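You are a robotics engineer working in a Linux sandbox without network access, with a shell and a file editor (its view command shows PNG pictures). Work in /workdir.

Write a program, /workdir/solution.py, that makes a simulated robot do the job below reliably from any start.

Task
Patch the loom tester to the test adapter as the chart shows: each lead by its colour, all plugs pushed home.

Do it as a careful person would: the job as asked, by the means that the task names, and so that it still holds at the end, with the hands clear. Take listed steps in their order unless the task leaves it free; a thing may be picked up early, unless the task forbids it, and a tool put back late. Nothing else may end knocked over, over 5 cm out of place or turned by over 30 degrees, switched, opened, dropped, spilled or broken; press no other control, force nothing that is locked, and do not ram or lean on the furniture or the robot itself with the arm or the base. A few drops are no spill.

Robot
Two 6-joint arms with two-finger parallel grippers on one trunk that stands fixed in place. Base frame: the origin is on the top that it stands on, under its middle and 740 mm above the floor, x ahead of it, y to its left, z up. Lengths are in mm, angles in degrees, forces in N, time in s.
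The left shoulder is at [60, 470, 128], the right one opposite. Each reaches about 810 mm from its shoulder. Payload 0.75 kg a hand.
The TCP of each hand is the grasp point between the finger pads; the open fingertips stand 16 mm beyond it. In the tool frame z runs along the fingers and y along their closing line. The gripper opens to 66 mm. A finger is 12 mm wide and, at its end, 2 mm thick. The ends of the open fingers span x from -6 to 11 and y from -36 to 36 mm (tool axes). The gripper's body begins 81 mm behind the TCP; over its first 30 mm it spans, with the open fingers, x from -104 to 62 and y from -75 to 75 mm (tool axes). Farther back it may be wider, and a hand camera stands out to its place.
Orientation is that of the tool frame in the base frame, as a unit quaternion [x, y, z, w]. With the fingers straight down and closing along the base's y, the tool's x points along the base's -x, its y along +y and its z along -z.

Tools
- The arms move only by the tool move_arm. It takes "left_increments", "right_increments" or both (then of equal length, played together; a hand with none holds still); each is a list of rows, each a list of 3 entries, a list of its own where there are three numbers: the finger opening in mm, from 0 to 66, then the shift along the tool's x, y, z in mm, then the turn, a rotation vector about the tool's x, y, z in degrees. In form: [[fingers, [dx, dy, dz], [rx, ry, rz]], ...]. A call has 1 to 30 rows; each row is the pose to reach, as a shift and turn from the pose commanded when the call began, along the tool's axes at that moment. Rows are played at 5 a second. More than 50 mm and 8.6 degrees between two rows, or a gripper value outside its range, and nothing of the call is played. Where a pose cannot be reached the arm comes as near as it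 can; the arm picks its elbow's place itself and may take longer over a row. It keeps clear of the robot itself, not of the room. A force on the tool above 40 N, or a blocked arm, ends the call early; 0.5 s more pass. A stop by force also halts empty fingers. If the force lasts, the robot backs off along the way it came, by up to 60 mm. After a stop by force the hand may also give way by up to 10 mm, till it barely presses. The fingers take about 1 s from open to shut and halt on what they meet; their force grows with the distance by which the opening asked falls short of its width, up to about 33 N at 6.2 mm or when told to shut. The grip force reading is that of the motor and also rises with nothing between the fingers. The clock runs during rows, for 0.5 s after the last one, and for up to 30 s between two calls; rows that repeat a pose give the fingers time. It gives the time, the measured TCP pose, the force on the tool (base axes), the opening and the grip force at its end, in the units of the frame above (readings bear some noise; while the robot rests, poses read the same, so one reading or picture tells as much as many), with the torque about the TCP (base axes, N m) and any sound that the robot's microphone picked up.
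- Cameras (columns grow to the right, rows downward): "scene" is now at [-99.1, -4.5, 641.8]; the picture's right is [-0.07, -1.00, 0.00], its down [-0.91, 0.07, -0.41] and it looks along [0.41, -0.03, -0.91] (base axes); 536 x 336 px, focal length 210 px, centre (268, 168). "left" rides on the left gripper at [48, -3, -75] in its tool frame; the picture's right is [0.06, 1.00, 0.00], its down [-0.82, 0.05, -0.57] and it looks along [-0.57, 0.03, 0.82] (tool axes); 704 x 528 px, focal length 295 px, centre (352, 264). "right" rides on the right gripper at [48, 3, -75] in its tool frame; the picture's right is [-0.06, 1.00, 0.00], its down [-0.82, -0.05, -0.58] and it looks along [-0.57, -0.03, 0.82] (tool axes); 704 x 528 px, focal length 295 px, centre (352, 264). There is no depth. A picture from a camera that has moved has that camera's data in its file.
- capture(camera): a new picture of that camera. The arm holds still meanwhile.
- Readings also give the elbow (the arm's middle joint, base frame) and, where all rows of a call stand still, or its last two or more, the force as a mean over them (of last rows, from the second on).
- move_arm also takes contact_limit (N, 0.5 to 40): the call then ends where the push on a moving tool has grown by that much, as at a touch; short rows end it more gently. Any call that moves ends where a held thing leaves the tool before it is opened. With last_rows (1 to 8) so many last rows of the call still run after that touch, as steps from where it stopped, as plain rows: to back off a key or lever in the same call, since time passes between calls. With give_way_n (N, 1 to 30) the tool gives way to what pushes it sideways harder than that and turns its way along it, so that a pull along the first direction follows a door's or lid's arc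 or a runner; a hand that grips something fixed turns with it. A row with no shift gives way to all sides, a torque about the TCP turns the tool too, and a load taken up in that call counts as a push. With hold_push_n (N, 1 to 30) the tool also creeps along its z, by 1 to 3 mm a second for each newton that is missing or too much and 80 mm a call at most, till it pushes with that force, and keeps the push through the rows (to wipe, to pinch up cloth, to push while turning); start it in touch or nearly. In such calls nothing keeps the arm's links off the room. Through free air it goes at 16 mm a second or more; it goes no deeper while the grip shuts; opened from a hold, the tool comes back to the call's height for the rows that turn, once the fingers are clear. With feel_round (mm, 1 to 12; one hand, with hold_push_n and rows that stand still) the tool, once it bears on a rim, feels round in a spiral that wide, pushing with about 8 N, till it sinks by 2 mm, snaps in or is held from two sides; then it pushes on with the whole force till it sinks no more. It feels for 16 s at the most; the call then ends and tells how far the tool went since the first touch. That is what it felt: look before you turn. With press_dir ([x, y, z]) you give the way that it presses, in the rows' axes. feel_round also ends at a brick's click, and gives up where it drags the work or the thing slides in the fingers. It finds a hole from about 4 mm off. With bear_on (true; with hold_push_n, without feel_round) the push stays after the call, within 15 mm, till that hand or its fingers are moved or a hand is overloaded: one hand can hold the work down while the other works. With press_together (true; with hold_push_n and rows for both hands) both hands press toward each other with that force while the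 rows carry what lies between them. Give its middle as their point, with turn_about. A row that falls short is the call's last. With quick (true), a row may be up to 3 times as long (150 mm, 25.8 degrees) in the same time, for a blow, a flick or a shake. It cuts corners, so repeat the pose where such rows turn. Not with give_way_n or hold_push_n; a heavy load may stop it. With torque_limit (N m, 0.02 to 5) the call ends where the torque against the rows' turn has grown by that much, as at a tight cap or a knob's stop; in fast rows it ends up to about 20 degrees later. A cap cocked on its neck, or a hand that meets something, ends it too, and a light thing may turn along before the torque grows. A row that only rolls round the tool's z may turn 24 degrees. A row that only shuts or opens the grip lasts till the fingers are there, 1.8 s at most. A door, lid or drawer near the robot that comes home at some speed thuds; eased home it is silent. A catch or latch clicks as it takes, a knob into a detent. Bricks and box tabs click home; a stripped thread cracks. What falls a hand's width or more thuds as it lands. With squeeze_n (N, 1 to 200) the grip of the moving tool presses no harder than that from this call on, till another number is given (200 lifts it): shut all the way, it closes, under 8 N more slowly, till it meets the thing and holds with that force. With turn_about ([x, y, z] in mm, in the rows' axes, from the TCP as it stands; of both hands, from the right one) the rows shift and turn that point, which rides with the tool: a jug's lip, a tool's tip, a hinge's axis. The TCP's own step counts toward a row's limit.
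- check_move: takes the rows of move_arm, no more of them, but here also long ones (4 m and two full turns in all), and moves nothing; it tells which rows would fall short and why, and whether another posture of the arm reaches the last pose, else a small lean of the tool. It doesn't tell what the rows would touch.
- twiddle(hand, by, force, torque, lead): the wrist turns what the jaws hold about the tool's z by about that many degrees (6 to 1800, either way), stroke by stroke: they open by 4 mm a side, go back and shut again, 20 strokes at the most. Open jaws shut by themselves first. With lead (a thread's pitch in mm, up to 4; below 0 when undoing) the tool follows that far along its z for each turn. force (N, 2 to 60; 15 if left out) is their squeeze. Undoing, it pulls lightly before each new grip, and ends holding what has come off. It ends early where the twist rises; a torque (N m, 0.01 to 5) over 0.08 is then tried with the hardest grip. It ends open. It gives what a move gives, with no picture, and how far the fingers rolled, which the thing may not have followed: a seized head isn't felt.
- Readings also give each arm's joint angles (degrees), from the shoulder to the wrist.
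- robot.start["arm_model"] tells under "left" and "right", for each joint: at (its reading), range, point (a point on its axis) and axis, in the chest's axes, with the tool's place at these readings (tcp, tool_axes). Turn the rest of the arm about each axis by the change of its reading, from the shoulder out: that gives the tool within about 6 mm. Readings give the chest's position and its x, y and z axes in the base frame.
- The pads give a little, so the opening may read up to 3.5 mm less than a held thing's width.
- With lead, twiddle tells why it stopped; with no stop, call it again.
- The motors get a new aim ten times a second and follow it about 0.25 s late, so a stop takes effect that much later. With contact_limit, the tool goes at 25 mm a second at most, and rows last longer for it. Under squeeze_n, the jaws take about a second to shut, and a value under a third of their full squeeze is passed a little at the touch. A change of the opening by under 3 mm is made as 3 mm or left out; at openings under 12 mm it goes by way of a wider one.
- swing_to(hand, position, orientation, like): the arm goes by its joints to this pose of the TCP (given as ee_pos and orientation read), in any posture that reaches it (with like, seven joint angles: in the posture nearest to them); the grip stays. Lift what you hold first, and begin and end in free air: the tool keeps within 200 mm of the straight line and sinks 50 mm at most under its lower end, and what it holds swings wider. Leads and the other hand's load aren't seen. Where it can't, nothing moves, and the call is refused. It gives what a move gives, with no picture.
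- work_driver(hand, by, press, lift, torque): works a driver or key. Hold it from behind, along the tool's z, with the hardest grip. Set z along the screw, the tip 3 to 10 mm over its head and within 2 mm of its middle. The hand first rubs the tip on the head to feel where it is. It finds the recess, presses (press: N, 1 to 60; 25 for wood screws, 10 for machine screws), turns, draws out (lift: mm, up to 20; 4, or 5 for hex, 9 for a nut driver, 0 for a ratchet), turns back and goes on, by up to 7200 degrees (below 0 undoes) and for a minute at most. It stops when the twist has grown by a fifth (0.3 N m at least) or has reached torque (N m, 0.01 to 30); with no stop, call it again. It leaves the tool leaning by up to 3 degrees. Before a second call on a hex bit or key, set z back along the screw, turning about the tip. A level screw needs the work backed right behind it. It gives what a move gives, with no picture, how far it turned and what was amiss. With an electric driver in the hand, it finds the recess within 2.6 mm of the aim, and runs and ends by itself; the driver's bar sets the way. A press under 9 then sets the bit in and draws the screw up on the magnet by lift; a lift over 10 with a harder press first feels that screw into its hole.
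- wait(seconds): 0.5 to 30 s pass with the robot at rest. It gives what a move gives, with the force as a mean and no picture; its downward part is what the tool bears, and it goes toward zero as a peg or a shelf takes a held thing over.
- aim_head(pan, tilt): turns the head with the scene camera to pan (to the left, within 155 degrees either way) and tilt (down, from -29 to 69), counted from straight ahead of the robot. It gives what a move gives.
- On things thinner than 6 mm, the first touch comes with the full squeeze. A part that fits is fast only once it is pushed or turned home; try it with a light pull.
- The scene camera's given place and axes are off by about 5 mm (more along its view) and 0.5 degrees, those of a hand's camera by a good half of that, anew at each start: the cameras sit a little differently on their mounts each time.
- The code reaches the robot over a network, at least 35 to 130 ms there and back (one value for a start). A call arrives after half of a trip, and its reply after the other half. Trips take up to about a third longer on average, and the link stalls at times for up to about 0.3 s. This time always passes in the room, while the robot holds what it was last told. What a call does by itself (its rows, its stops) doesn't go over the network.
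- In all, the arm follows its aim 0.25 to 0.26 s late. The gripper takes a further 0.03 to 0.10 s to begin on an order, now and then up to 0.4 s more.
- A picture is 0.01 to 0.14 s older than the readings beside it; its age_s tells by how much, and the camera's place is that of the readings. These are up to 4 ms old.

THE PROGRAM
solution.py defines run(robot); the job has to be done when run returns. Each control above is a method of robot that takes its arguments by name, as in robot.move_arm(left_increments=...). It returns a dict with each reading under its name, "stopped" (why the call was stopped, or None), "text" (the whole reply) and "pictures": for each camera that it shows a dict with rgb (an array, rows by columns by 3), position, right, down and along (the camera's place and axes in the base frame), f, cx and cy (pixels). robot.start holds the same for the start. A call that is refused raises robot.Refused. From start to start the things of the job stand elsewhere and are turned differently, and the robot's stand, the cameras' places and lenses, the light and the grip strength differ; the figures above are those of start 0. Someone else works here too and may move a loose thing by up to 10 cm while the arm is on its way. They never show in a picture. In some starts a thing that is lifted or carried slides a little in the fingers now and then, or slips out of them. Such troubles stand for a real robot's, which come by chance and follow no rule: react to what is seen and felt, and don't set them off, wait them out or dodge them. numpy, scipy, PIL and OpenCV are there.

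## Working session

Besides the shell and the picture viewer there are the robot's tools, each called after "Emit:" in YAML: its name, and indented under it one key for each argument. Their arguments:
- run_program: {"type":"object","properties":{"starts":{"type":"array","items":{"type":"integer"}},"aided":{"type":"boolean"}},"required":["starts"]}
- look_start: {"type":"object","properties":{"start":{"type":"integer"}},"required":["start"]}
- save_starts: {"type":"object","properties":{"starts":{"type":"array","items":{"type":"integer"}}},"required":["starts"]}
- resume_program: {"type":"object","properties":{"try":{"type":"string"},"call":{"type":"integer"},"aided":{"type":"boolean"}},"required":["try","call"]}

Start 0 reads:
time_s: 0.0
left_ee_pos: [347.7, 70.2, 251.6]
left_orientation: [0.0, 1.0, 0.006, -0.003]
left_contact_force: [0.1, -0.4, -0.2]
left_torque: [0.0, 0.02, 0.01]
left_gripper_width: 66.1
left_gripper_force: 0.0
left_joint angles: [54.3, 33.2, 0.0, 36.4, -0.1, 111.2, 54.2]
left_elbow: [184.9, 296.0, 347.1]
right_ee_pos: [318.2, -155.7, 252.8]
right_orientation: [-0.001, 1.0, -0.004, -0.004]
right_contact_force: [0.7, -0.1, 1.1]
right_torque: [0.01, 0.03, -0.02]
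right_gripper_width: 66.1
right_gripper_force: 0.1
right_joint angles: [50.6, 10.2, 0.0, 72.2, 0.1, 98.3, 50.5]
right_elbow: [130.9, -383.7, 413.0]
chest position: [0.2, -0.0, 128.0]
chest axes: [[1.0, 0.0, 0.0], [0.0, 1.0, 0.0], [0.0, 0.0, 1.0]]
head pan, tilt: [-4.2, 65.9]
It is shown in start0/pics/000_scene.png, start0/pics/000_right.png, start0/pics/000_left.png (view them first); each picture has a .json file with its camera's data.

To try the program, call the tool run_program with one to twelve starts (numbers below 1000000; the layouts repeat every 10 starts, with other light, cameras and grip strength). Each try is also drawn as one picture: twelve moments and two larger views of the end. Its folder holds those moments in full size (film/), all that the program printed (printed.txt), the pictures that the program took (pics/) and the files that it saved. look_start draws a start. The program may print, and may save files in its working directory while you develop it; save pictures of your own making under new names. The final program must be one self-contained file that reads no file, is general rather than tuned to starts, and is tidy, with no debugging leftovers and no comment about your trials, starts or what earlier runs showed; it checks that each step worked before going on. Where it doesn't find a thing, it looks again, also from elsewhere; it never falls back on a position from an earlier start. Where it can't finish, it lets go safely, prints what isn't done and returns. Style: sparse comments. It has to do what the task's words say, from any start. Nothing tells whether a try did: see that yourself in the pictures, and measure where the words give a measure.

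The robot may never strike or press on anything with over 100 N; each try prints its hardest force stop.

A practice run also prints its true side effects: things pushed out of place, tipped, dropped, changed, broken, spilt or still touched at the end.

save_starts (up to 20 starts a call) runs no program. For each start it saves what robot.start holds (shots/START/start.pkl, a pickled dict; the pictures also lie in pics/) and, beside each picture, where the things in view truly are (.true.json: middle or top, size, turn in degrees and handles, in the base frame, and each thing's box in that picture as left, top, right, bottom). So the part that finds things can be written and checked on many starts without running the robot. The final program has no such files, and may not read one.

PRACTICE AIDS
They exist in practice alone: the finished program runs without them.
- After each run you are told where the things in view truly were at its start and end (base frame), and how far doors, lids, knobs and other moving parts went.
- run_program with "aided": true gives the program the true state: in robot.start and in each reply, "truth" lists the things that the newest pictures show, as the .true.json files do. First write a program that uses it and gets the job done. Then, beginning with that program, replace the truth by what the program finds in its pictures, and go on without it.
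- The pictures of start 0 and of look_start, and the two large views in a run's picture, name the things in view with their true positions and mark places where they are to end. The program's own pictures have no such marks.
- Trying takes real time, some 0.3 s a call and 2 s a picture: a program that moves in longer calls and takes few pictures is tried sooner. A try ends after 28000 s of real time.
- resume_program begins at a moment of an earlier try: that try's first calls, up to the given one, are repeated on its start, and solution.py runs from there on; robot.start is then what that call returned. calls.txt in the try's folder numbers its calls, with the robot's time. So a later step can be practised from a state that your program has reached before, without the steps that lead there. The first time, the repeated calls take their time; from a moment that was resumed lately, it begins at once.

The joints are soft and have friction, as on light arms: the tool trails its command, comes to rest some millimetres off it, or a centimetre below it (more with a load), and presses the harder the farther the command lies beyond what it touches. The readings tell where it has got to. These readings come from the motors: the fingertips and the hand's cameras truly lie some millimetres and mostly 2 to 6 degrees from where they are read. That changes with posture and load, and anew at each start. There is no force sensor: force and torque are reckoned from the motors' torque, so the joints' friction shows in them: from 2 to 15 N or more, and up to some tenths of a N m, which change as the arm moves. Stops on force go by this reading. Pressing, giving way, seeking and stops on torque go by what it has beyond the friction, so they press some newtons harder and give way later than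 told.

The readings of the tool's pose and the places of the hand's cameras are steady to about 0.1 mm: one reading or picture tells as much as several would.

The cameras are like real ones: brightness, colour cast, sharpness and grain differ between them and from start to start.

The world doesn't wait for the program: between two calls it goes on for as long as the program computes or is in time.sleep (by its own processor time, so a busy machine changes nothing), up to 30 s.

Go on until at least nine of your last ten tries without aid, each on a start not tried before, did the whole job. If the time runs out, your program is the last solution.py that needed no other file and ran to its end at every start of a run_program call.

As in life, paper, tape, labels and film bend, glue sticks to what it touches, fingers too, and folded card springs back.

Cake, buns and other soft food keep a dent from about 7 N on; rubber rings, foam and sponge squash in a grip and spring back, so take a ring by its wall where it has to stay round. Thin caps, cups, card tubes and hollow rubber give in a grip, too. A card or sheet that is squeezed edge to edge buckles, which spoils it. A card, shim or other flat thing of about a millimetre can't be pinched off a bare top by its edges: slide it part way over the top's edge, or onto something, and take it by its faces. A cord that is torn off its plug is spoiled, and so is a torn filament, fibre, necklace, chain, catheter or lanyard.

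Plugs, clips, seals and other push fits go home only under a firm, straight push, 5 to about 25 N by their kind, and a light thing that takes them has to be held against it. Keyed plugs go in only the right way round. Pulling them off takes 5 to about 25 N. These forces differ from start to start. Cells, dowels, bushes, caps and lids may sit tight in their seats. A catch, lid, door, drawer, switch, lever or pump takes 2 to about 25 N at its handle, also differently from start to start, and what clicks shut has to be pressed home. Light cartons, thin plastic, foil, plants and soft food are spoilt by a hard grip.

```bash
cd /workdir; ls -laR . | head -50; for f in start0/pics/*.json; do echo $f; cat $f; echo; done; nproc; python3 -V
```

```text
.:
total 16
drwxr-xr-x  4 agent agent 4096 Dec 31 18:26 .
drwxr-xr-x 22 root  root  4096 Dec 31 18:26 ..
drwxr-xr-x  2 agent agent 4096 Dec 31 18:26 pics
drwxr-xr-x  3 agent agent 4096 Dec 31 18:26 start0

./pics:
total 8
drwxr-xr-x 2 agent agent 4096 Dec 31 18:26 .
drwxr-xr-x 4 agent agent 4096 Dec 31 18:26 ..

./start0:
total 12
drwxr-xr-x 3 agent agent 4096 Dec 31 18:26 .
drwxr-xr-x 4 agent agent 4096 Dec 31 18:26 ..
drwxr-xr-x 2 agent agent 4096 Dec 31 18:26 pics

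./start0/pics:
total 1108
drwxr-xr-x 2 agent agent   4096 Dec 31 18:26 .
drwxr-xr-x 3 agent agent   4096 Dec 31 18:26 ..
-rw-r--r-- 1 agent agent    192 Jan  1  1970 000_left.json
-rw-r--r-- 1 agent agent 371559 Jan  1  1970 000_left.png
-rw-r--r-- 1 agent agent    197 Jan  1  1970 000_right.json
-rw-r--r-- 1 agent agent 459228 Jan  1  1970 000_right.png
-rw-r--r-- 1 agent agent    195 Jan  1  1970 000_scene.json
-rw-r--r-- 1 agent agent 277216 Jan  1  1970 000_scene.png
start0/pics/000_left.json
{"position": [300.7, 66.5, 326.1], "right": [-0.06, 0.9981, 0.0132], "down": [0.8195, 0.0417, 0.5715], "along": [0.5698, 0.0451, -0.8205], "f": 294.6, "cx": 352.0, "cy": 264.0, "age_s": 0.047}
start0/pics/000_right.json
{"position": [271.5, -152.4, 327.7], "right": [0.0576, 0.9983, -0.0073], "down": [0.8212, -0.0433, 0.569], "along": [0.5677, -0.0387, -0.8223], "f": 294.6, "cx": 352.0, "cy": 264.0, "age_s": 0.025}
start0/pics/000_scene.json
{"position": [-99.1, -4.5, 641.8], "right": [-0.0737, -0.9973, 0.0], "down": [-0.9103, 0.0673, -0.4084], "along": [0.4073, -0.0301, -0.9128], "f": 210.2, "cx": 268.0, "cy": 168.0, "age_s": 0.048}
2
Python 3.13.15
```

View /workdir/start0/pics/000_scene.png

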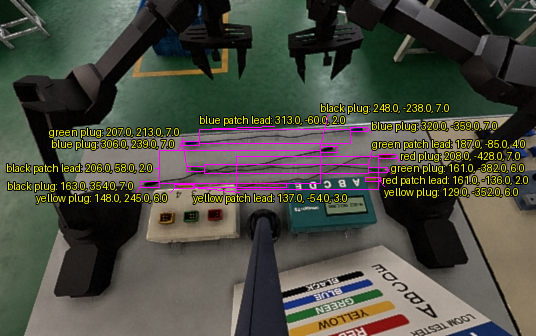

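View /workdir/start0/pics/000_right.png

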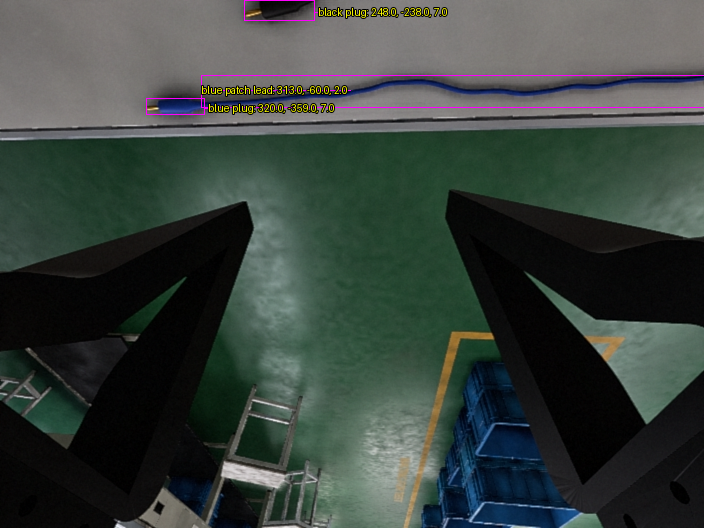

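View /workdir/start0/pics/000_left.png

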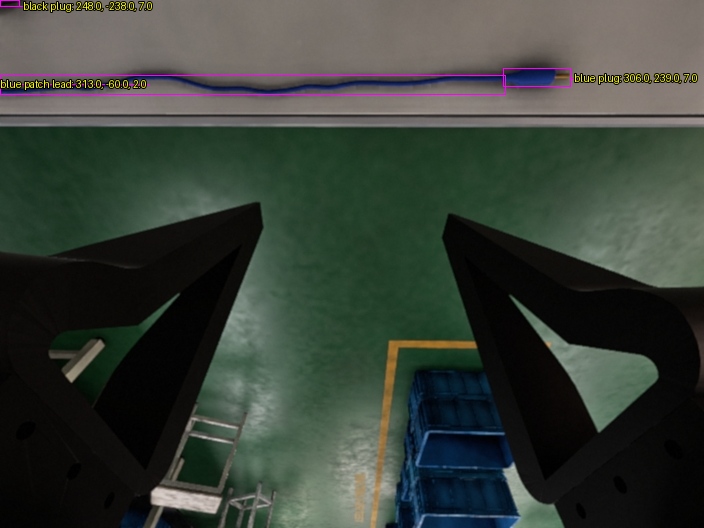

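Emit:
save_starts:
  starts: [0,1,2,3,4,5,6,7,8,9,10,11,12,13,14,15,16,17,18,19]

```text
shots/0: start.pkl, pics/000_scene.true.json, pics/000_right.true.json, pics/000_left.true.json
shots/1: start.pkl, pics/000_scene.true.json, pics/000_right.true.json, pics/000_left.true.json
shots/2: start.pkl, pics/000_scene.true.json, pics/000_right.true.json, pics/000_left.true.json
shots/3: start.pkl, pics/000_scene.true.json, pics/000_right.true.json, pics/000_left.true.json
shots/4: start.pkl, pics/000_scene.true.json, pics/000_right.true.json, pics/000_left.true.json
shots/5: start.pkl, pics/000_scene.true.json, pics/000_right.true.json, pics/000_left.true.json
shots/6: start.pkl, pics/000_scene.true.json, pics/000_right.true.json, pics/000_left.true.json
shots/7: start.pkl, pics/000_scene.true.json, pics/000_right.true.json, pics/000_left.true.json
shots/8: start.pkl, pics/000_scene.true.json, pics/000_right.true.json, pics/000_left.true.json
shots/9: start.pkl, pics/000_scene.true.json, pics/000_right.true.json, pics/000_left.true.json
shots/10: start.pkl, pics/000_scene.true.json, pics/000_right.true.json, pics/000_left.true.json
shots/11: start.pkl, pics/000_scene.true.json, pics/000_right.true.json, pics/000_left.true.json
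shots/12: start.pkl, pics/000_scene.true.json, pics/000_right.true.json, pics/000_left.true.json
shots/13: start.pkl, pics/000_scene.true.json, pics/000_right.true.json, pics/000_left.true.json
shots/14: start.pkl, pics/000_scene.true.json, pics/000_right.true.json, pics/000_left.true.json
shots/15: start.pkl, pics/000_scene.true.json, pics/000_right.true.json, pics/000_left.true.json
shots/16: start.pkl, pics/000_scene.true.json, pics/000_right.true.json, pics/000_left.true.json
shots/17: start.pkl, pics/000_scene.true.json, pics/000_right.true.json, pics/000_left.true.json
shots/18: start.pkl, pics/000_scene.true.json, pics/000_right.true.json, pics/000_left.true.json
shots/19: start.pkl, pics/000_scene.true.json, pics/000_right.true.json, pics/000_left.true.json
```

Emit:
look_start:
  start: 1

```text
time_s: 0.0
left_ee_pos: [346.8, 74.5, 251.0]
left_orientation: [0.001, 1.0, 0.006, -0.005]
left_contact_force: [-0.5, 0.3, -1.3]
left_torque: [-0.04, -0.03, 0.0]
left_gripper_width: 66.0
left_gripper_force: 0.0
left_joint angles: [54.0, 31.8, 0.0, 38.9, 0.1, 110.2, 54.0]
left_elbow: [183.0, 300.9, 351.9]
right_ee_pos: [320.3, -152.0, 252.3]
right_orientation: [-0.001, 1.0, -0.005, -0.004]
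right_contact_force: [-0.6, -0.5, -0.6]
right_torque: [0.01, 0.01, 0.01]
right_gripper_width: 66.0
right_gripper_force: 0.1
right_joint angles: [50.7, 11.1, 0.0, 71.0, 0.1, 98.7, 50.6]
right_elbow: [134.1, -379.9, 411.1]
chest position: [-0.1, -0.2, 128.1]
chest axes: [[1.0, 0.0, 0.0], [0.0, 1.0, 0.0], [0.0, 0.0, 1.0]]
head pan, tilt: [-12.2, 64.8]
pictures: runs/002_start1/pics/000_scene.png, runs/002_start1/pics/000_right.png, runs/002_start1/pics/000_left.png
```

```bash
cd /workdir; ls shots/0 shots/0/pics; cat shots/0/pics/000_scene.true.json; python3 -c "
import pickle,pprint
d=pickle.load(open('shots/0/start.pkl','rb'))
for k,v in d.items():
    if k=='pictures':
        for c,p in v.items(): print(c,{a:(b if a!='rgb' else b.shape) for a,b in p.items()})
    else: print(k,repr(v))
"
python3 -c "
from PIL import Image
ims=[Image.open(f'shots/{i}/pics/000_scene.png') for i in range(10)]
W=Image.new('RGB',(536*3,336*4))
for i,m in enumerate(ims): W.paste(m,((i%3)*536,(i//3)*336))
W.save('pics/m.png')
ims[0].resize((1608,1008),Image.LANCZOS).save('pics/s0.png')
"
```

```text
shots/0:
pics
start.pkl

shots/0/pics:
000_left.json
000_left.png
000_left.true.json
000_right.json
000_right.png
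000_right.true.json
000_scene.json
000_scene.png
000_scene.true.json
{"time_s": 0.0, "things": [{"name": "red patch lead", "centre": [161.0, -136.0, 2.0], "corners": [[125.0, 131.0, 6.0], [125.0, 131.0, 6.0], [209.0, -399.0, 6.0], [209.0, -399.0, 6.0]], "top_z": 6.0, "box": [236, 156, 378, 189]}, {"name": "red plug", "centre": [208.0, -428.0, 7.0], "size": [13.0, 13.0, 58.0], "yaw": 179.0, "tilt": 90, "foot_top_z": [0.0, 13.0], "box": [378, 154, 396, 158]}, {"name": "yellow patch lead", "centre": [137.0, -54.0, 3.0], "corners": [[147.0, 216.0, 6.0], [147.0, 216.0, 6.0], [130.0, -323.0, 6.0], [130.0, -323.0, 6.0]], "top_z": 6.0, "box": [193, 183, 286, 187]}, {"name": "yellow plug", "centre": [129.0, -352.0, 6.0], "size": [13.0, 13.0, 58.0], "yaw": -2.0, "tilt": 90, "foot_top_z": [-2.0, 14.0], "box": [365, 177, 380, 181]}, {"name": "yellow plug", "centre": [148.0, 245.0, 6.0], "size": [13.0, 13.0, 58.0], "yaw": 178.0, "tilt": 90, "foot_top_z": [-2.0, 14.0], "box": [174, 184, 194, 188]}, {"name": "green patch lead", "centre": [187.0, -85.0, 4.0], "corners": [[201.0, 184.0, 7.0], [166.0, -354.0, 6.0], [166.0, -354.0, 6.0], [201.0, 184.0, 7.0]], "top_z": 7.0, "box": [204, 164, 368, 173]}, {"name": "green plug", "centre": [161.0, -382.0, 6.0], "size": [13.0, 13.0, 58.0], "yaw": -9.0, "tilt": 90, "foot_top_z": [-2.0, 14.0], "box": [368, 167, 387, 172]}, {"name": "green plug", "centre": [207.0, 213.0, 7.0], "size": [13.0, 13.0, 58.0], "yaw": 161.0, "tilt": 88, "foot_top_z": [-2.0, 16.0], "box": [186, 166, 204, 171]}, {"name": "blue patch lead", "centre": [313.0, -60.0, 2.0], "corners": [[307.0, 210.0, 6.0], [307.0, 210.0, 6.0], [319.0, -330.0, 6.0], [319.0, -330.0, 6.0]], "top_z": 6.0, "box": [199, 129, 350, 143]}, {"name": "blue plug", "centre": [320.0, -359.0, 7.0], "size": [13.0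, 13.0, 58.0], "yaw": 0.0, "tilt": 90, "foot_top_z": [0.0, 13.0], "box": [350, 127, 367, 131]}, {"name": "blue plug", "centre": [306.0, 239.0, 7.0], "size": [13.0, 13.0, 58.0], "yaw": -178.0, "tilt": 90, "foot_top_z": [0.0, 13.0], "box": [181, 141, 199, 145]}, {"name": "black patch lead", "centre": [206.0, 58.0, 2.0], "corners": [[167.0, 325.0, 6.0], [167.0, 325.0, 6.0], [244.0, -209.0, 6.0], [244.0, -209.0, 6.0]], "top_z": 6.0, "box": [159, 150, 320, 183]}, {"name": "black plug", "centre": [248.0, -238.0, 7.0], "size": [13.0, 13.0, 58.0], "yaw": -170.0, "tilt": 90, "foot_top_z": [0.0, 13.0], "box": [320, 146, 337, 152]}, {"name": "black plug", "centre": [163.0, 354.0, 7.0], "size": [13.0, 13.0, 58.0], "yaw": 8.0, "tilt": 90, "foot_top_z": [0.0, 13.0], "box": [140, 181, 159, 187]}]}stopped None
text 'time_s: 0.0\nleft_ee_pos: [347.7, 70.2, 251.6]\nleft_orientation: [0.0, 1.0, 0.006, -0.003]\nleft_contact_force: [0.1, -0.4, -0.2]\nleft_torque: [0.0, 0.02, 0.01]\nleft_gripper_width: 66.1\nleft_gripper_force: 0.0\nleft_joint angles: [54.3, 33.2, 0.0, 36.4, -0.1, 111.2, 54.2]\nleft_elbow: [184.9, 296.0, 347.1]\nright_ee_pos: [318.2, -155.7, 252.8]\nright_orientation: [-0.001, 1.0, -0.004, -0.004]\nright_contact_force: [0.7, -0.1, 1.1]\nright_torque: [0.01, 0.03, -0.02]\nright_gripper_width: 66.1\nright_gripper_force: 0.1\nright_joint angles: [50.6, 10.2, 0.0, 72.2, 0.1, 98.3, 50.5]\nright_elbow: [130.9, -383.7, 413.0]\nchest position: [0.2, -0.0, 128.0]\nchest axes: [[1.0, 0.0, 0.0], [0.0, 1.0, 0.0], [0.0, 0.0, 1.0]]\nhead pan, tilt: [-4.2, 65.9]'
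time_s 0.0
left_ee_pos [347.7, 70.2, 251.6]
left_orientation [0.0, 1.0, 0.006, -0.003]
left_contact_force [0.1, -0.4, -0.2]
left_torque [0.0, 0.02, 0.01]
left_gripper_width 66.1
left_gripper_force 0.0
left_joint angles [54.3, 33.2, 0.0, 36.4, -0.1, 111.2, 54.2]
left_elbow [184.9, 296.0, 347.1]
right_ee_pos [318.2, -155.7, 252.8]
right_orientation [-0.001, 1.0, -0.004, -0.004]
right_contact_force [0.7, -0.1, 1.1]
right_torque [0.01, 0.03, -0.02]
right_gripper_width 66.1
right_gripper_force 0.1
right_joint angles [50.6, 10.2, 0.0, 72.2, 0.1, 98.3, 50.5]
right_elbow [130.9, -383.7, 413.0]
chest position [0.2, -0.0, 128.0]
chest axes [[1.0, 0.0, 0.0], [0.0, 1.0, 0.0], [0.0, 0.0, 1.0]]
head pan, tilt [-4.2, 65.9]
scene {'position': array([-99.1,  -4.5, 641.8]), 'right': array([-0.0737, -0.9973,  0.    ]), 'down': array([-0.9103,  0.0673, -0.4084]), 'along': array([ 0.4073, -0.0301, -0.9128]), 'f': 210.2, 'cx': 268.0, 'cy': 168.0, 'age_s': 0.048, 'rgb': (336, 536, 3)}
right {'position': array([ 271.5, -152.4,  327.7]), 'right': array([ 0.0576,  0.9983, -0.0073]), 'down': array([ 0.8212, -0.0433,  0.569 ]), 'along': array([ 0.5677, -0.0387, -0.8223]), 'f': 294.6, 'cx': 352.0, 'cy': 264.0, 'age_s': 0.025, 'rgb': (528, 704, 3)}
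left {'position': array([300.7,  66.5, 326.1]), 'right': array([-0.06  ,  0.9981,  0.0132]), 'down': array([0.8195, 0.0417, 0.5715]), 'along': array([ 0.5698,  0.0451, -0.8205]), 'f': 294.6, 'cx': 352.0, 'cy': 264.0, 'age_s': 0.047, 'rgb': (528, 704, 3)}
arm_model {'left': {'at': [54.29, 33.17, 0.0, 36.4, -0.09, 111.18, 54.17], 'range': [[-175.0, 175.0], [-104.0, 70.0], [0.0, 0.0], [2.0, 178.0], [-175.0, 175.0], [-105.0, 126.0], [-175.0, 175.0]], 'point': [[60.0, 470.0, -48.0], [60.0, 470.0, 0.0], [60.0, 470.0, 0.0], [184.9, 296.2, 218.6], [294.3, 144.1, 288.4], [349.0, 68.0, 323.3], [348.3, 69.2, 218.5]], 'axis': [[0.0, 0.0, -1.0], [0.812, 0.5837, 0.0], [0.0, 0.0, 0.0], [0.812, 0.5837, 0.0], [-0.547, 0.7609, -0.3491], [0.8116, 0.5841, 0.0015], [0.0064, -0.0114, 0.9999]], 'slides': [False, False, False, False, False, False, False], 'tcp': [347.8, 70.3, 123.6], 'tool_axes': [[-1.0, 0.0006, 0.0056], [0.0007, 0.9999, 0.0114], [-0.0056, 0.0114, -0.9999]]}, 'right': {'at': [50.57, 10.22, 0.0, 72.16, 0.09, 98.33, 50.47], 'range': [[-175.0, 175.0], [-104.0, 70.0], [0.0, 0.0], [2.0, 178.0], [-175.0, 175.0], [-105.0, 126.0], [-175.0, 175.0]], 'point': [[60.0, -470.0, -48.0], [60.0, -470.0, 0.0], [60.0, -470.0, 0.0], [131.0, -383.6, 284.7], [256.9, -230.5, 311.3], [319.8, -153.9, 324.5], [318.9, -154.8, 219.8]], 'axis': [[0.0, 0.0, 1.0], [-0.7724, 0.6351, 0.0], [0.0, 0.0, 0.0], [-0.7724, 0.6351, 0.0], [0.6295, 0.7656, 0.1328], [-0.7726, 0.6349, 0.0016], [-0.009, -0.0084, -0.9999]], 'slides': [False, False, False, False, False, False, False], 'tcp': [318.1, -155.6, 124.8], 'tool_axes': [[-1.0, -0.0011, 0.0082], [-0.0012, 1.0, -0.0084], [-0.0082, -0.0084, -0.9999]]}}
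```

View /workdir/pics/m.png

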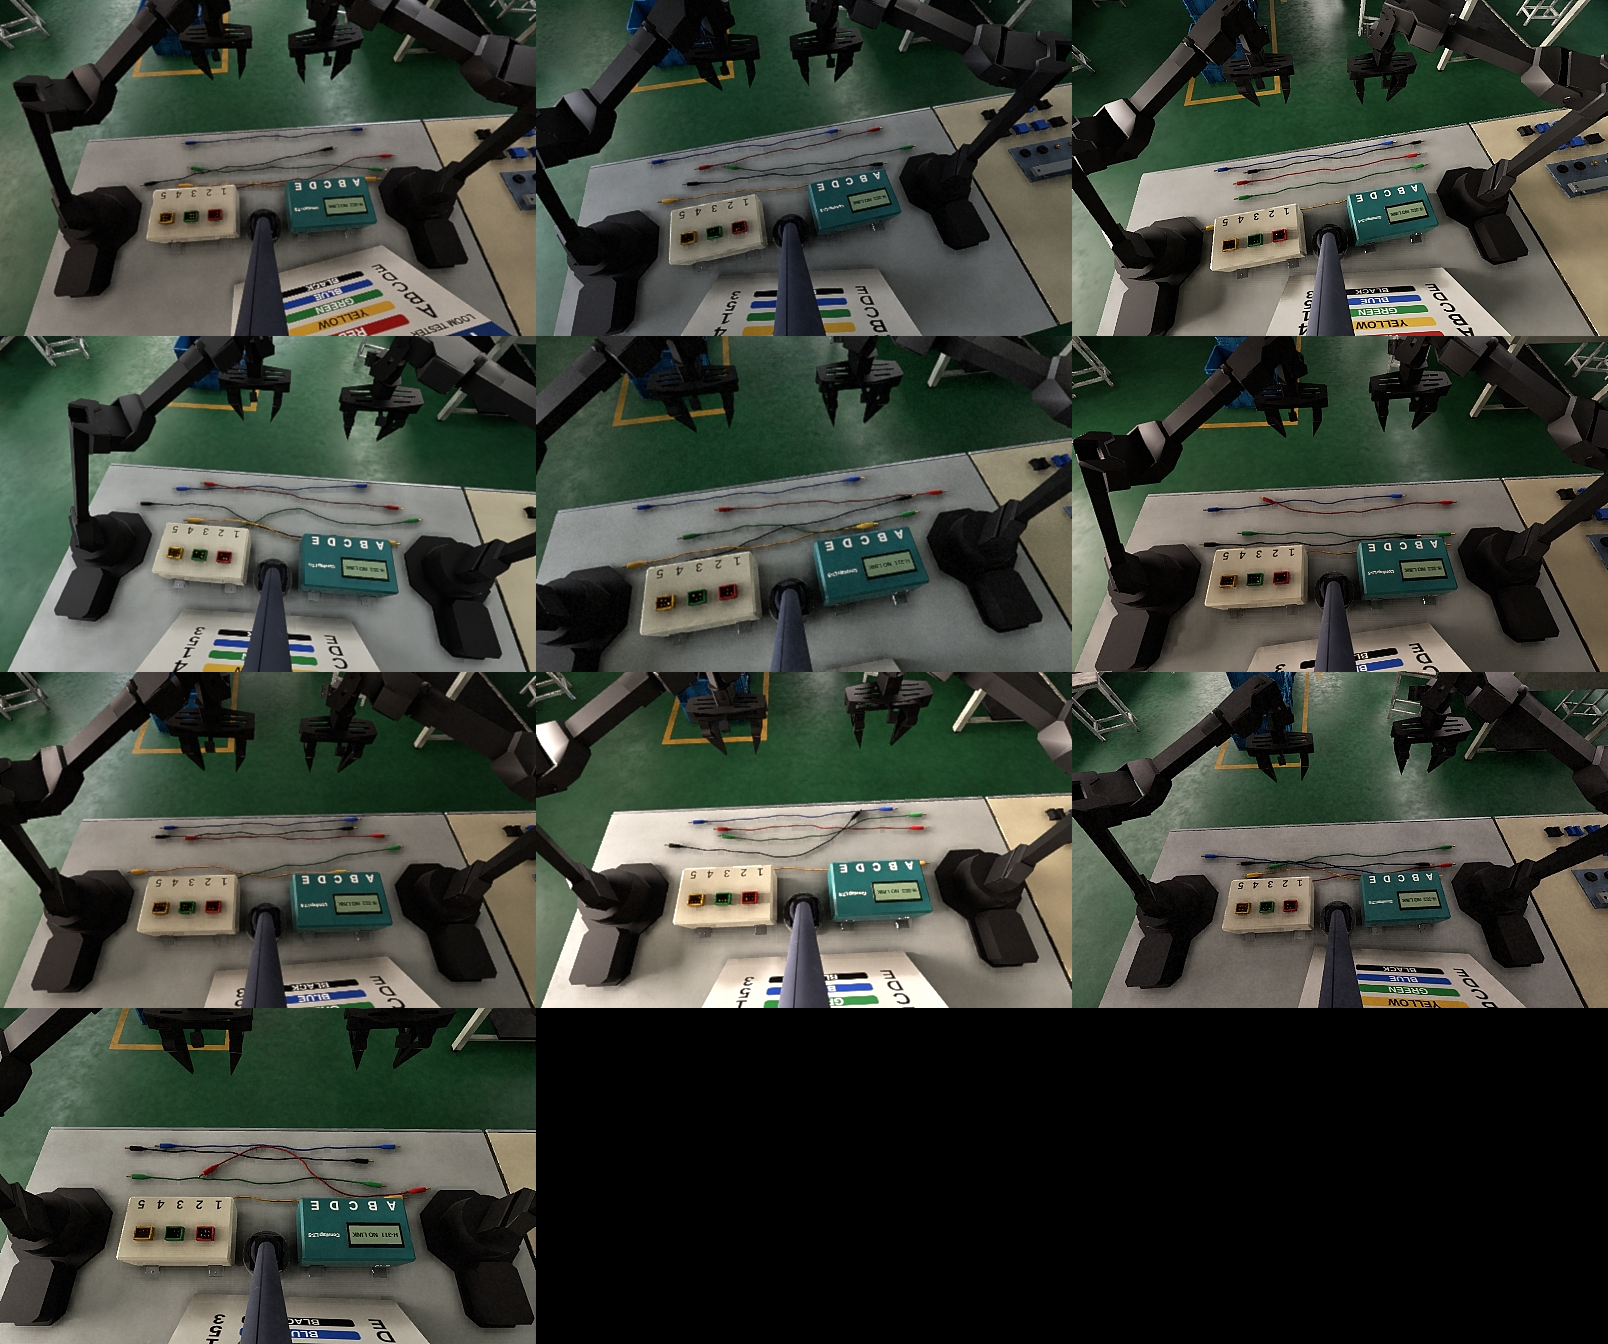

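View /workdir/pics/s0.png

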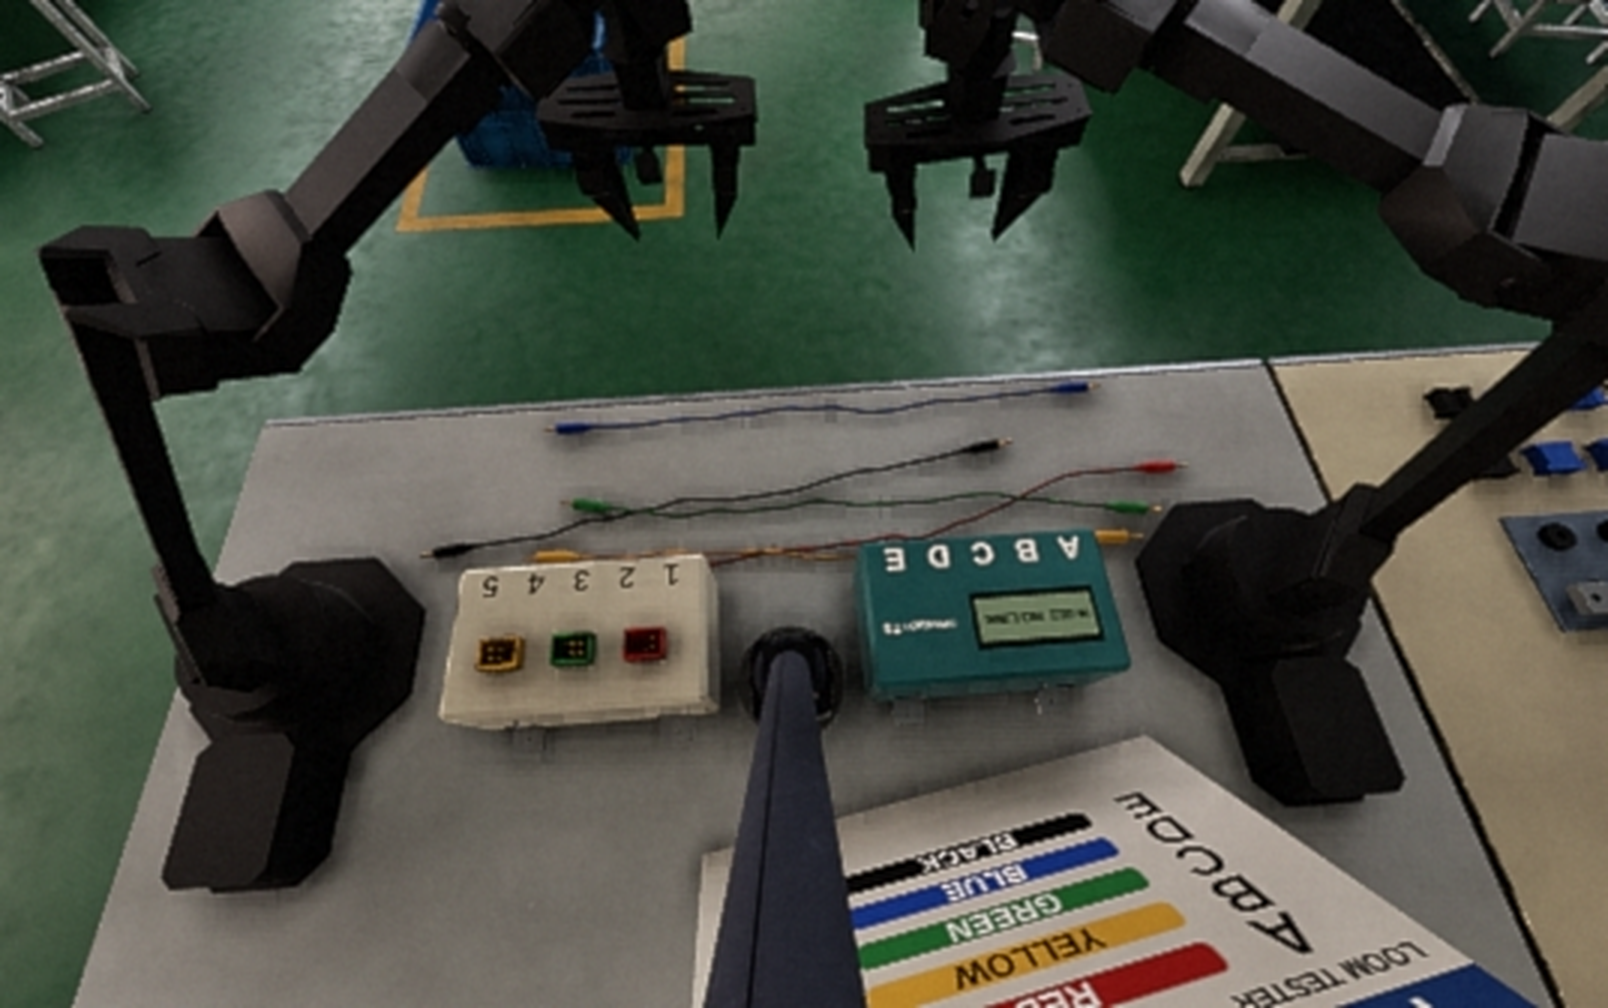

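```bash
cd /workdir; python3 - <<'E'
import json
for s in range(20):
    th=json.load(open(f'shots/{s}/pics/000_scene.true.json'))['things']
    print(s,' | '.join(f"{t['name'].split()[0][:3]} {t['centre'][0]:.0f},{t['centre'][1]:.0f},{t['centre'][2]:.0f} y{t['yaw']:.0f} t{t.get('tilt')}" for t in th if 'plug' in t['name']), {t['name'] for t in th if 'plug' not in t['name'] and 'lead' not in t['name']})
E
cat > solution.py <<'E'
import numpy as np
from scipy.spatial.transform import Rotation as Rot
def Rdown(yaw,pitch=0):
    return Rot.from_euler('z',yaw,degrees=True)*Rot.from_quat([0,1,0,0])*Rot.from_euler('y',pitch,degrees=True)
def run(robot):
    print([m for m in dir(robot) if not m.startswith('_')])
    print(robot.start.get('truth'))
    r=robot.aim_head(pan=150,tilt=55); print(r['text']); print(list(r['pictures']))
    r=robot.capture(camera='scene'); print(r['text'])
    r=robot.aim_head(pan=0,tilt=69)
    for h,s in (('left',1),('right',-1)):
        r=robot.swing_to(hand=h,position=[250,s*200,200],orientation=Rdown(180).as_quat().tolist()); print(r['text'])
        r=robot.capture(camera=h); print(r['text'], r.get('truth'))
        r=robot.swing_to(hand=h,position=[200,s*200,80],orientation=Rdown(180).as_quat().tolist()); print(r['text'])
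        r=robot.capture(camera=h); print(r['text'], r.get('truth'))
    r=robot.move_arm(left_increments=[[20,[0,0,-10],[0,0,0]]]*5); print(r['text'],list(r['pictures']), list(r))
    r=robot.capture(camera='scene')
E
```

```text
0 red 208,-428,7 y179 t90 | yel 129,-352,6 y-2 t90 | yel 148,245,6 y178 t90 | gre 161,-382,6 y-9 t90 | gre 207,213,7 y161 t88 | blu 320,-359,7 y0 t90 | blu 306,239,7 y-178 t90 | bla 248,-238,7 y-170 t90 | bla 163,354,7 y8 t90 set()
1 red 291,-358,7 y2 t90 | red 263,239,7 y-175 t90 | yel 173,346,6 y175 t90 | gre 199,-441,6 y179 t90 | gre 246,152,6 y-18 t90 | blu 314,-212,7 y-1 t90 | blu 315,386,7 y-180 t90 | bla 159,-320,7 y-25 t90 | bla 214,275,7 y-7 t90 set()
2 red 243,-338,7 y0 t90 | red 246,260,7 y-178 t90 | yel 112,343,6 y-178 t90 | gre 197,-345,7 y-4 t90 | gre 192,253,7 y0 t90 | blu 310,-271,7 y-1 t90 | blu 309,327,7 y-180 t90 | bla 293,-372,7 y-177 t90 | bla 282,226,7 y1 t90 set()
3 red 248,-362,6 y176 t90 | red 287,235,7 y1 t89 | yel 155,256,6 y-176 t90 | gre 210,-415,6 y-168 t90 | blu 321,-273,7 y5 t90 | blu 261,322,7 y-175 t90 | bla 198,420,7 y4 t90 set()
4 red 225,-449,7 y-4 t90 | red 271,148,7 y-7 t90 | yel 159,-228,6 y0 t90 | yel 153,369,6 y-178 t90 | gre 174,-350,6 y-177 t90 | gre 206,240,6 y3 t90 | blu 308,-232,7 y-2 t90 | blu 315,366,7 y179 t90 | bla 223,-359,6 y-175 t90 | bla 138,232,6 y9 t90 set()
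5 red 258,-384,6 y177 t90 | red 300,204,7 y-19 t88 | gre 150,-345,7 y177 t90 | gre 186,252,7 y-4 t90 | blu 292,-224,7 y178 t90 | blu 274,371,7 y-179 t90 | bla 148,-241,6 y0 t90 | bla 157,356,6 y177 t90 set()
6 red 260,-364,7 y-1 t90 | red 264,234,7 y-179 t90 | yel 141,-222,6 y0 t90 | yel 156,371,6 y-179 t90 | gre 217,-402,6 y8 t90 | blu 322,-291,7 y1 t90 | blu 304,306,7 y-178 t90 | bla 288,-271,7 y-176 t90 | bla 271,327,7 y1 t90 set()
7 red 240,-358,6 y-2 t90 | red 264,239,6 y177 t90 | gre 285,-366,6 y-180 t90 | gre 237,223,7 y-10 t90 | blu 312,-280,7 y-180 t90 | blu 293,317,7 y-177 t90 | bla 295,-177,8 y-148 t85 | bla 214,376,6 y-8 t90 set()
8 red 158,-370,7 y4 t90 | yel 153,273,6 y6 t90 | gre 224,-390,7 y-175 t90 | gre 179,205,7 y33 t87 | blu 228,425,7 y176 t90 | bla 164,-297,7 y-4 t90 | bla 196,300,7 y-180 t90 set()
9 red 162,-379,7 y-170 t90 | red 211,150,7 y36 t90 | yel 141,-318,6 y2 t90 | gre 176,-271,7 y170 t90 | gre 194,325,7 y-2 t90 | blu 287,-327,7 y-1 t90 | blu 285,271,7 y-179 t90 | bla 243,-249,7 y-179 t90 | bla 276,348,7 y-3 t90 set()
10 red 208,-428,7 y179 t90 | yel 129,-352,6 y-2 t90 | yel 148,245,6 y178 t90 | gre 161,-382,6 y-9 t90 | gre 207,213,7 y161 t88 | blu 320,-359,7 y0 t90 | blu 306,239,7 y-178 t90 | bla 248,-238,7 y-170 t90 | bla 163,354,7 y8 t90 set()
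11 red 291,-358,7 y2 t90 | red 263,239,7 y-175 t90 | yel 173,346,6 y175 t90 | gre 199,-441,6 y179 t90 | gre 246,152,6 y-18 t90 | blu 314,-212,7 y-1 t90 | blu 315,386,7 y-180 t90 | bla 159,-320,7 y-25 t90 | bla 214,275,7 y-7 t90 set()
12 red 243,-338,7 y0 t90 | red 246,260,7 y-178 t90 | yel 112,343,6 y-178 t90 | gre 197,-345,7 y-4 t90 | gre 192,253,7 y0 t90 | blu 310,-271,7 y-1 t90 | blu 309,327,7 y-180 t90 | bla 293,-372,7 y-177 t90 | bla 282,226,7 y1 t90 set()
13 red 248,-362,6 y176 t90 | red 287,235,7 y1 t89 | yel 155,256,6 y-176 t90 | gre 210,-415,6 y-168 t90 | blu 321,-273,7 y5 t90 | blu 261,322,7 y-175 t90 | bla 198,420,7 y4 t90 set()
14 red 225,-449,7 y-4 t90 | red 271,148,7 y-7 t90 | yel 159,-228,6 y0 t90 | yel 153,369,6 y-178 t90 | gre 174,-350,6 y-177 t90 | gre 206,240,6 y3 t90 | blu 308,-232,7 y-2 t90 | blu 315,366,7 y179 t90 | bla 223,-359,6 y-175 t90 set()
15 red 258,-384,6 y177 t90 | red 300,204,7 y-19 t88 | gre 150,-345,7 y177 t90 | gre 186,252,7 y-4 t90 | blu 292,-224,7 y178 t90 | blu 274,371,7 y-179 t90 | bla 148,-241,6 y0 t90 | bla 157,356,6 y177 t90 set()
16 red 260,-364,7 y-1 t90 | red 264,234,7 y-179 t90 | yel 141,-222,6 y0 t90 | yel 156,371,6 y-179 t90 | gre 217,-402,6 y8 t90 | blu 322,-291,7 y1 t90 | blu 304,306,7 y-178 t90 | bla 288,-271,7 y-176 t90 | bla 271,327,7 y1 t90 set()
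17 red 240,-358,6 y-2 t90 | red 264,239,6 y177 t90 | gre 285,-366,6 y-180 t90 | gre 237,223,7 y-10 t90 | blu 312,-280,7 y-180 t90 | blu 293,317,7 y-177 t90 | bla 295,-177,8 y-148 t85 | bla 214,376,6 y-8 t90 set()
18 red 158,-370,7 y4 t90 | yel 153,273,6 y6 t90 | gre 224,-390,7 y-175 t90 | gre 179,205,7 y33 t87 | blu 228,425,7 y176 t90 | bla 164,-297,7 y-5 t90 | bla 196,300,7 y-180 t90 set()
19 red 162,-379,7 y-170 t90 | red 211,150,7 y36 t90 | yel 141,-318,6 y2 t90 | gre 176,-271,7 y170 t90 | gre 194,325,7 y-2 t90 | blu 287,-327,7 y-1 t90 | blu 285,271,7 y-179 t90 | bla 243,-249,7 y-179 t90 | bla 276,348,7 y-3 t90 set()
```

Emit:
run_program:
  starts: [0]
  aided: true

```text
start 0: the program ran to its end; ended at 16 s after 13 calls; force stops 0; side effects: none; picture: runs/003_start0/film.png
truly, at the start (base frame, mm): red patch lead middle [161.0, -136.0, 2.0]; red plug middle [208.0, -428.0, 7.0], turned 179.0 degrees; yellow patch lead middle [137.0, -54.0, 3.0]; yellow plug middle [129.0, -352.0, 6.0], turned -2.0 degrees; yellow plug middle [148.0, 245.0, 6.0], turned 178.0 degrees; green patch lead middle [187.0, -85.0, 4.0]; green plug middle [161.0, -382.0, 6.0], turned -9.0 degrees; green plug middle [207.0, 213.0, 7.0], turned 161.0 degrees; blue patch lead middle [313.0, -60.0, 2.0]; blue plug middle [320.0, -359.0, 7.0], turned 0.0 degrees; blue plug middle [306.0, 239.0, 7.0], turned -178.0 degrees; black patch lead middle [206.0, 58.0, 2.0]; black plug middle [248.0, -238.0, 7.0], turned -170.0 degrees; black plug middle [163.0, 354.0, 7.0], turned 8.0 degrees
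truly, at the end (base frame, mm): red patch lead middle [161.0, -136.0, 2.0]; red plug middle [208.0, -428.0, 7.0], turned 179.0 degrees; red plug middle [121.0, 160.0, 7.0], turned 9.0 degrees; yellow patch lead middle [137.0, -54.0, 3.0]; yellow plug middle [129.0, -352.0, 6.0], turned -2.0 degrees; yellow plug middle [148.0, 245.0, 6.0], turned 178.0 degrees; green patch lead middle [187.0, -85.0, 4.0]; green plug middle [161.0, -382.0, 6.0], turned -9.0 degrees; green plug middle [207.0, 213.0, 7.0], turned 161.0 degrees; blue patch lead middle [313.0, -60.0, 2.0]; black patch lead middle [206.0, 58.0, 2.0]; black plug middle [248.0, -238.0, 7.0], turned -170.0 degrees; black plug middle [163.0, 354.0, 7.0], turned 8.0 degrees; patch chart middle [-195.0, -136.0, 133.0], turned 99.0 degrees
 'size': [13.0, 13.0, 58.0], 'yaw': -2.0, 'tilt': 90, 'foot_top_z': [-2.0, 14.0]}, {'name': 'yellow plug', 'centre': [148.0, 245.0, 6.0], 'size': [13.0, 13.0, 58.0], 'yaw': 178.0, 'tilt': 90, 'foot_top_z': [-2.0, 14.0]}, {'name': 'green patch lead', 'centre': [187.0, -85.0, 4.0], 'corners': [[201.0, 184.0, 7.0], [166.0, -354.0, 6.0], [166.0, -354.0, 6.0], [201.0, 184.0, 7.0]], 'top_z': 7.0}, {'name': 'green plug', 'centre': [207.0, 213.0, 7.0], 'size': [13.0, 13.0, 58.0], 'yaw': 161.0, 'tilt': 88, 'foot_top_z': [-2.0, 16.0]}, {'name': 'black patch lead', 'centre': [206.0, 58.0, 2.0], 'corners': [[167.0, 325.0, 6.0], [167.0, 325.0, 6.0], [244.0, -209.0, 6.0], [244.0, -209.0, 6.0]], 'top_z': 6.0}, {'name': 'black plug', 'centre': [248.0, -238.0, 7.0], 'size': [13.0, 13.0, 58.0], 'yaw': -170.0, 'tilt': 90, 'foot_top_z': [0.0, 13.0]}, {'name': 'black plug', 'centre': [163.0, 354.0, 7.0], 'size': [13.0, 13.0, 58.0], 'yaw': 8.0, 'tilt': 90, 'foot_top_z': [0.0, 13.0]}, {'name': 'patch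 chart', 'centre': [-195.0, -136.0, 133.0], 'size': [420.0, 188.0, 265.0], 'yaw': 99.0, 'tilt': 0, 'foot_top_z': [0.0, 265.0]}]
time_s: 15.9
left_ee_pos: [198.4, 204.7, 80.2]
left_orientation: [1.0, 0.0, -0.007, -0.011]
left_contact_force: [-1.4, 0.4, -6.1]
left_mean force: [-1.86, 1.77, -6.14]
left_torque: [-0.27, -0.24, -0.04]
left_gripper_width: 19.8
left_gripper_force: 0.1
left_joint angles: [62.4, -2.8, 0.0, 122.9, 0.0, 61.3, -117.7]
left_elbow: [81.1, 430.1, 431.1]
right_ee_pos: [201.1, -200.9, 80.0]
right_orientation: [1.0, -0.001, 0.0, 0.002]
right_contact_force: [1.5, 0.4, 6.3]
right_mean force: [1.64, 1.26, 5.55]
right_torque: [-0.21, 0.12, 0.0]
right_gripper_width: 66.1
right_gripper_force: 0.2
right_joint angles: [62.4, -2.7, 0.0, 122.9, -0.2, 60.0, -117.4]
right_elbow: [80.8, -430.1, 431.0]
left joints allow a turn about the tool's z of: [50.0, -290.0]
chest position: [0.2, -0.0, 128.0]
chest axes: [[1.0, 0.0, 0.0], [0.0, 1.0, 0.0], [0.0, 0.0, 1.0]]
head pan, tilt: [0.0, 68.8] [] ['stopped', 'text', 'time_s', 'left_ee_pos', 'left_orientation', 'left_contact_force', 'left_mean force', 'left_torque', 'left_gripper_width', 'left_gripper_force', 'left_joint angles', 'left_elbow', 'right_ee_pos', 'right_orientation', 'right_contact_force', 'right_mean force', 'right_torque', 'right_gripper_width', 'right_gripper_force', 'right_joint angles', 'right_elbow', "left joints allow a turn about the tool's z of", 'chest position', 'chest axes', 'head pan, tilt', 'truth', 'pictures']
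```

```bash
cd /workdir/runs/003_start0; ls -R . | head -60; cat calls.txt; grep -v "^\[{'name" printed.txt | cut -c1-200 | grep -v chest | head -150; cp /workdir/solution.py /workdir/explore1.py
```

```text
.:
calls.txt
film
film.png
pics
printed.txt
solution.py

./film:
00_0s.png
01_0s.png
02_3s.png
03_3s.png
04_9s.png
05_9s.png
06_14s.png
07_14s.png
08_16s.png
09_16s.png
10_16s.png
11_16s.png

./pics:
000_left.json
000_left.png
000_right.json
000_right.png
000_scene.json
000_scene.png
002_scene.json
002_scene.png
006_left.json
006_left.png
008_left.json
008_left.png
010_right.json
010_right.png
013_right.json
013_right.png
015_scene.json
015_scene.png
1 2.9 s aim_head
2 2.9 s capture
3 5.7 s aim_head
4 8.7 s swing_to
5 8.8 s capture
6 10.0 s swing_to
7 10.0 s capture
8 13.0 s swing_to
9 13.1 s capture
10 14.3 s swing_to
11 14.3 s capture
12 15.9 s move_arm
13 15.9 s capture
['Refused', 'start']
time_s: 2.9
left_ee_pos: [347.9, 70.2, 251.7]
left_orientation: [0.0, 1.0, 0.006, -0.003]
left_contact_force: [-2.4, 3.3, -3.9]
left_torque: [-0.09, -0.01, 0.0]
left_gripper_width: 66.1
left_gripper_force: 0.1
left_joint angles: [54.3, 33.2, 0.0, 36.4, -0.2, 111.2, 54.2]
left_elbow: [184.9, 296.0, 347.1]
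right_ee_pos: [318.2, -155.6, 253.0]
right_orientation: [-0.001, 1.0, -0.003, -0.004]
right_contact_force: [-1.4, -1.7, -1.9]
right_torque: [0.12, -0.05, 0.02]
right_gripper_width: 66.1
right_gripper_force: 0.1
right_joint angles: [50.6, 10.2, 0.0, 72.1, 0.1, 98.3, 50.5]
right_elbow: [130.9, -383.7, 413.0]
head pan, tilt: [150.1, 55.0]
[]
taken
time_s: 8.7
left_ee_pos: [251.3, 198.6, 190.0]
left_orientation: [1.0, 0.004, -0.009, -0.016]
left_contact_force: [7.9, -10.2, 4.2]
left_torque: [0.35, 0.17, 0.04]
left_gripper_width: 66.1
left_gripper_force: 0.2
left_joint angles: [55.0, -3.3, 0.0, 101.2, -0.2, 84.1, -124.6]
left_elbow: [83.9, 435.1, 431.2]
right_ee_pos: [318.2, -155.6, 253.1]
right_orientation: [-0.001, 1.0, -0.003, -0.004]
right_contact_force: [-0.8, -0.3, -1.0]
right_torque: [0.11, -0.05, 0.0]
right_gripper_width: 66.1
right_gripper_force: 0.0
right_joint angles: [50.6, 10.2, 0.0, 72.1, 0.1, 98.4, 50.5]
right_elbow: [130.9, -383.7, 413.0]
head pan, tilt: [0.0, 68.8]
taken [{'name': 'red patch lead', 'centre': [161.0, -136.0, 2.0], 'corners': [[125.0, 131.0, 6.0], [125.0, 131.0, 6.0], [209.0, -399.0, 6.0], [209.0, -399.0, 6.0]], 'top_z': 6.0}, {'name': 'red plug',
time_s: 10.0
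left_ee_pos: [201.7, 200.4, 81.0]
left_orientation: [1.0, 0.001, 0.0, 0.0]
left_contact_force: [1.1, -0.8, 5.5]
left_torque: [0.34, 0.1, -0.06]
left_gripper_width: 66.1
left_gripper_force: 0.1
left_joint angles: [62.3, -2.9, 0.0, 122.8, -0.1, 60.1, -117.6]
left_elbow: [81.0, 431.1, 430.9]
right_ee_pos: [318.2, -155.7, 253.2]
right_orientation: [-0.001, 1.0, -0.003, -0.004]
right_contact_force: [0.0, -1.1, -1.0]
right_torque: [0.1, -0.01, 0.0]
right_gripper_width: 66.1
right_gripper_force: 0.0
right_joint angles: [50.6, 10.2, 0.0, 72.1, 0.1, 98.4, 50.5]
right_elbow: [130.9, -383.7, 413.0]
head pan, tilt: [0.0, 68.8]
taken [{'name': 'red patch lead', 'centre': [161.0, -136.0, 2.0], 'corners': [[125.0, 131.0, 6.0], [125.0, 131.0, 6.0], [209.0, -399.0, 6.0], [209.0, -399.0, 6.0]], 'top_z': 6.0}, {'name': 'red plug',
time_s: 13.0
left_ee_pos: [199.9, 200.6, 79.8]
left_orientation: [1.0, 0.0, -0.001, -0.002]
left_contact_force: [0.5, -0.3, 3.2]
left_torque: [0.12, 0.1, 0.02]
left_gripper_width: 66.1
left_gripper_force: 0.1
left_joint angles: [62.6, -2.8, 0.0, 123.0, -0.1, 59.9, -117.4]
left_elbow: [81.1, 430.1, 431.1]
right_ee_pos: [251.6, -199.1, 190.7]
right_orientation: [1.0, -0.005, -0.009, 0.013]
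right_contact_force: [8.6, 10.8, 4.8]
right_torque: [-0.18, 0.14, -0.02]
right_gripper_width: 66.1
right_gripper_force: 0.0
right_joint angles: [54.7, -3.6, 0.0, 101.4, -0.1, 83.9, -124.7]
right_elbow: [82.9, -437.1, 431.2]
head pan, tilt: [0.0, 68.8]
taken [{'name': 'red patch lead', 'centre': [161.0, -136.0, 2.0], 'corners': [[125.0, 131.0, 6.0], [125.0, 131.0, 6.0], [209.0, -399.0, 6.0], [209.0, -399.0, 6.0]], 'top_z': 6.0}, {'name': 'red plug',
time_s: 14.3
left_ee_pos: [199.8, 200.8, 79.6]
left_orientation: [1.0, 0.0, -0.001, -0.002]
left_contact_force: [-1.0, -0.1, 3.0]
left_torque: [0.08, 0.05, 0.0]
left_gripper_width: 66.1
left_gripper_force: 0.1
left_joint angles: [62.6, -2.7, 0.0, 123.1, -0.1, 59.9, -117.4]
left_elbow: [81.1, 430.1, 431.1]
right_ee_pos: [201.7, -200.2, 81.2]
right_orientation: [1.0, -0.001, 0.001, 0.001]
right_contact_force: [2.3, 1.5, 6.8]
right_torque: [-0.2, 0.06, 0.0]
right_gripper_width: 66.1
right_gripper_force: 0.0
right_joint angles: [62.4, -2.8, 0.0, 122.7, -0.2, 60.1, -117.5]
right_elbow: [80.8, -430.1, 431.0]
head pan, tilt: [0.0, 68.8]
taken [{'name': 'red patch lead', 'centre': [161.0, -136.0, 2.0], 'corners': [[125.0, 131.0, 6.0], [125.0, 131.0, 6.0], [209.0, -399.0, 6.0], [209.0, -399.0, 6.0]], 'top_z': 6.0}, {'name': 'red plug',
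time_s: 15.9
left_ee_pos: [198.4, 204.7, 80.2]
left_orientation: [1.0, 0.0, -0.007, -0.011]
left_contact_force: [-1.4, 0.4, -6.1]
left_mean force: [-1.86, 1.77, -6.14]
left_torque: [-0.27, -0.24, -0.04]
left_gripper_width: 19.8
left_gripper_force: 0.1
left_joint angles: [62.4, -2.8, 0.0, 122.9, 0.0, 61.3, -117.7]
left_elbow: [81.1, 430.1, 431.1]
right_ee_pos: [201.1, -200.9, 80.0]
right_orientation: [1.0, -0.001, 0.0, 0.002]
right_contact_force: [1.5, 0.4, 6.3]
right_mean force: [1.64, 1.26, 5.55]
right_torque: [-0.21, 0.12, 0.0]
right_gripper_width: 66.1
right_gripper_force: 0.2
right_joint angles: [62.4, -2.7, 0.0, 122.9, -0.2, 60.0, -117.4]
right_elbow: [80.8, -430.1, 431.0]
left joints allow a turn about the tool's z of: [50.0, -290.0]
head pan, tilt: [0.0, 68.8] [] ['stopped', 'text', 'time_s', 'left_ee_pos', 'left_orientation', 'left_contact_force', 'left_mean force', 'left_torque', 'left_gripper_width', 'left_gripper_force', 'lef
```

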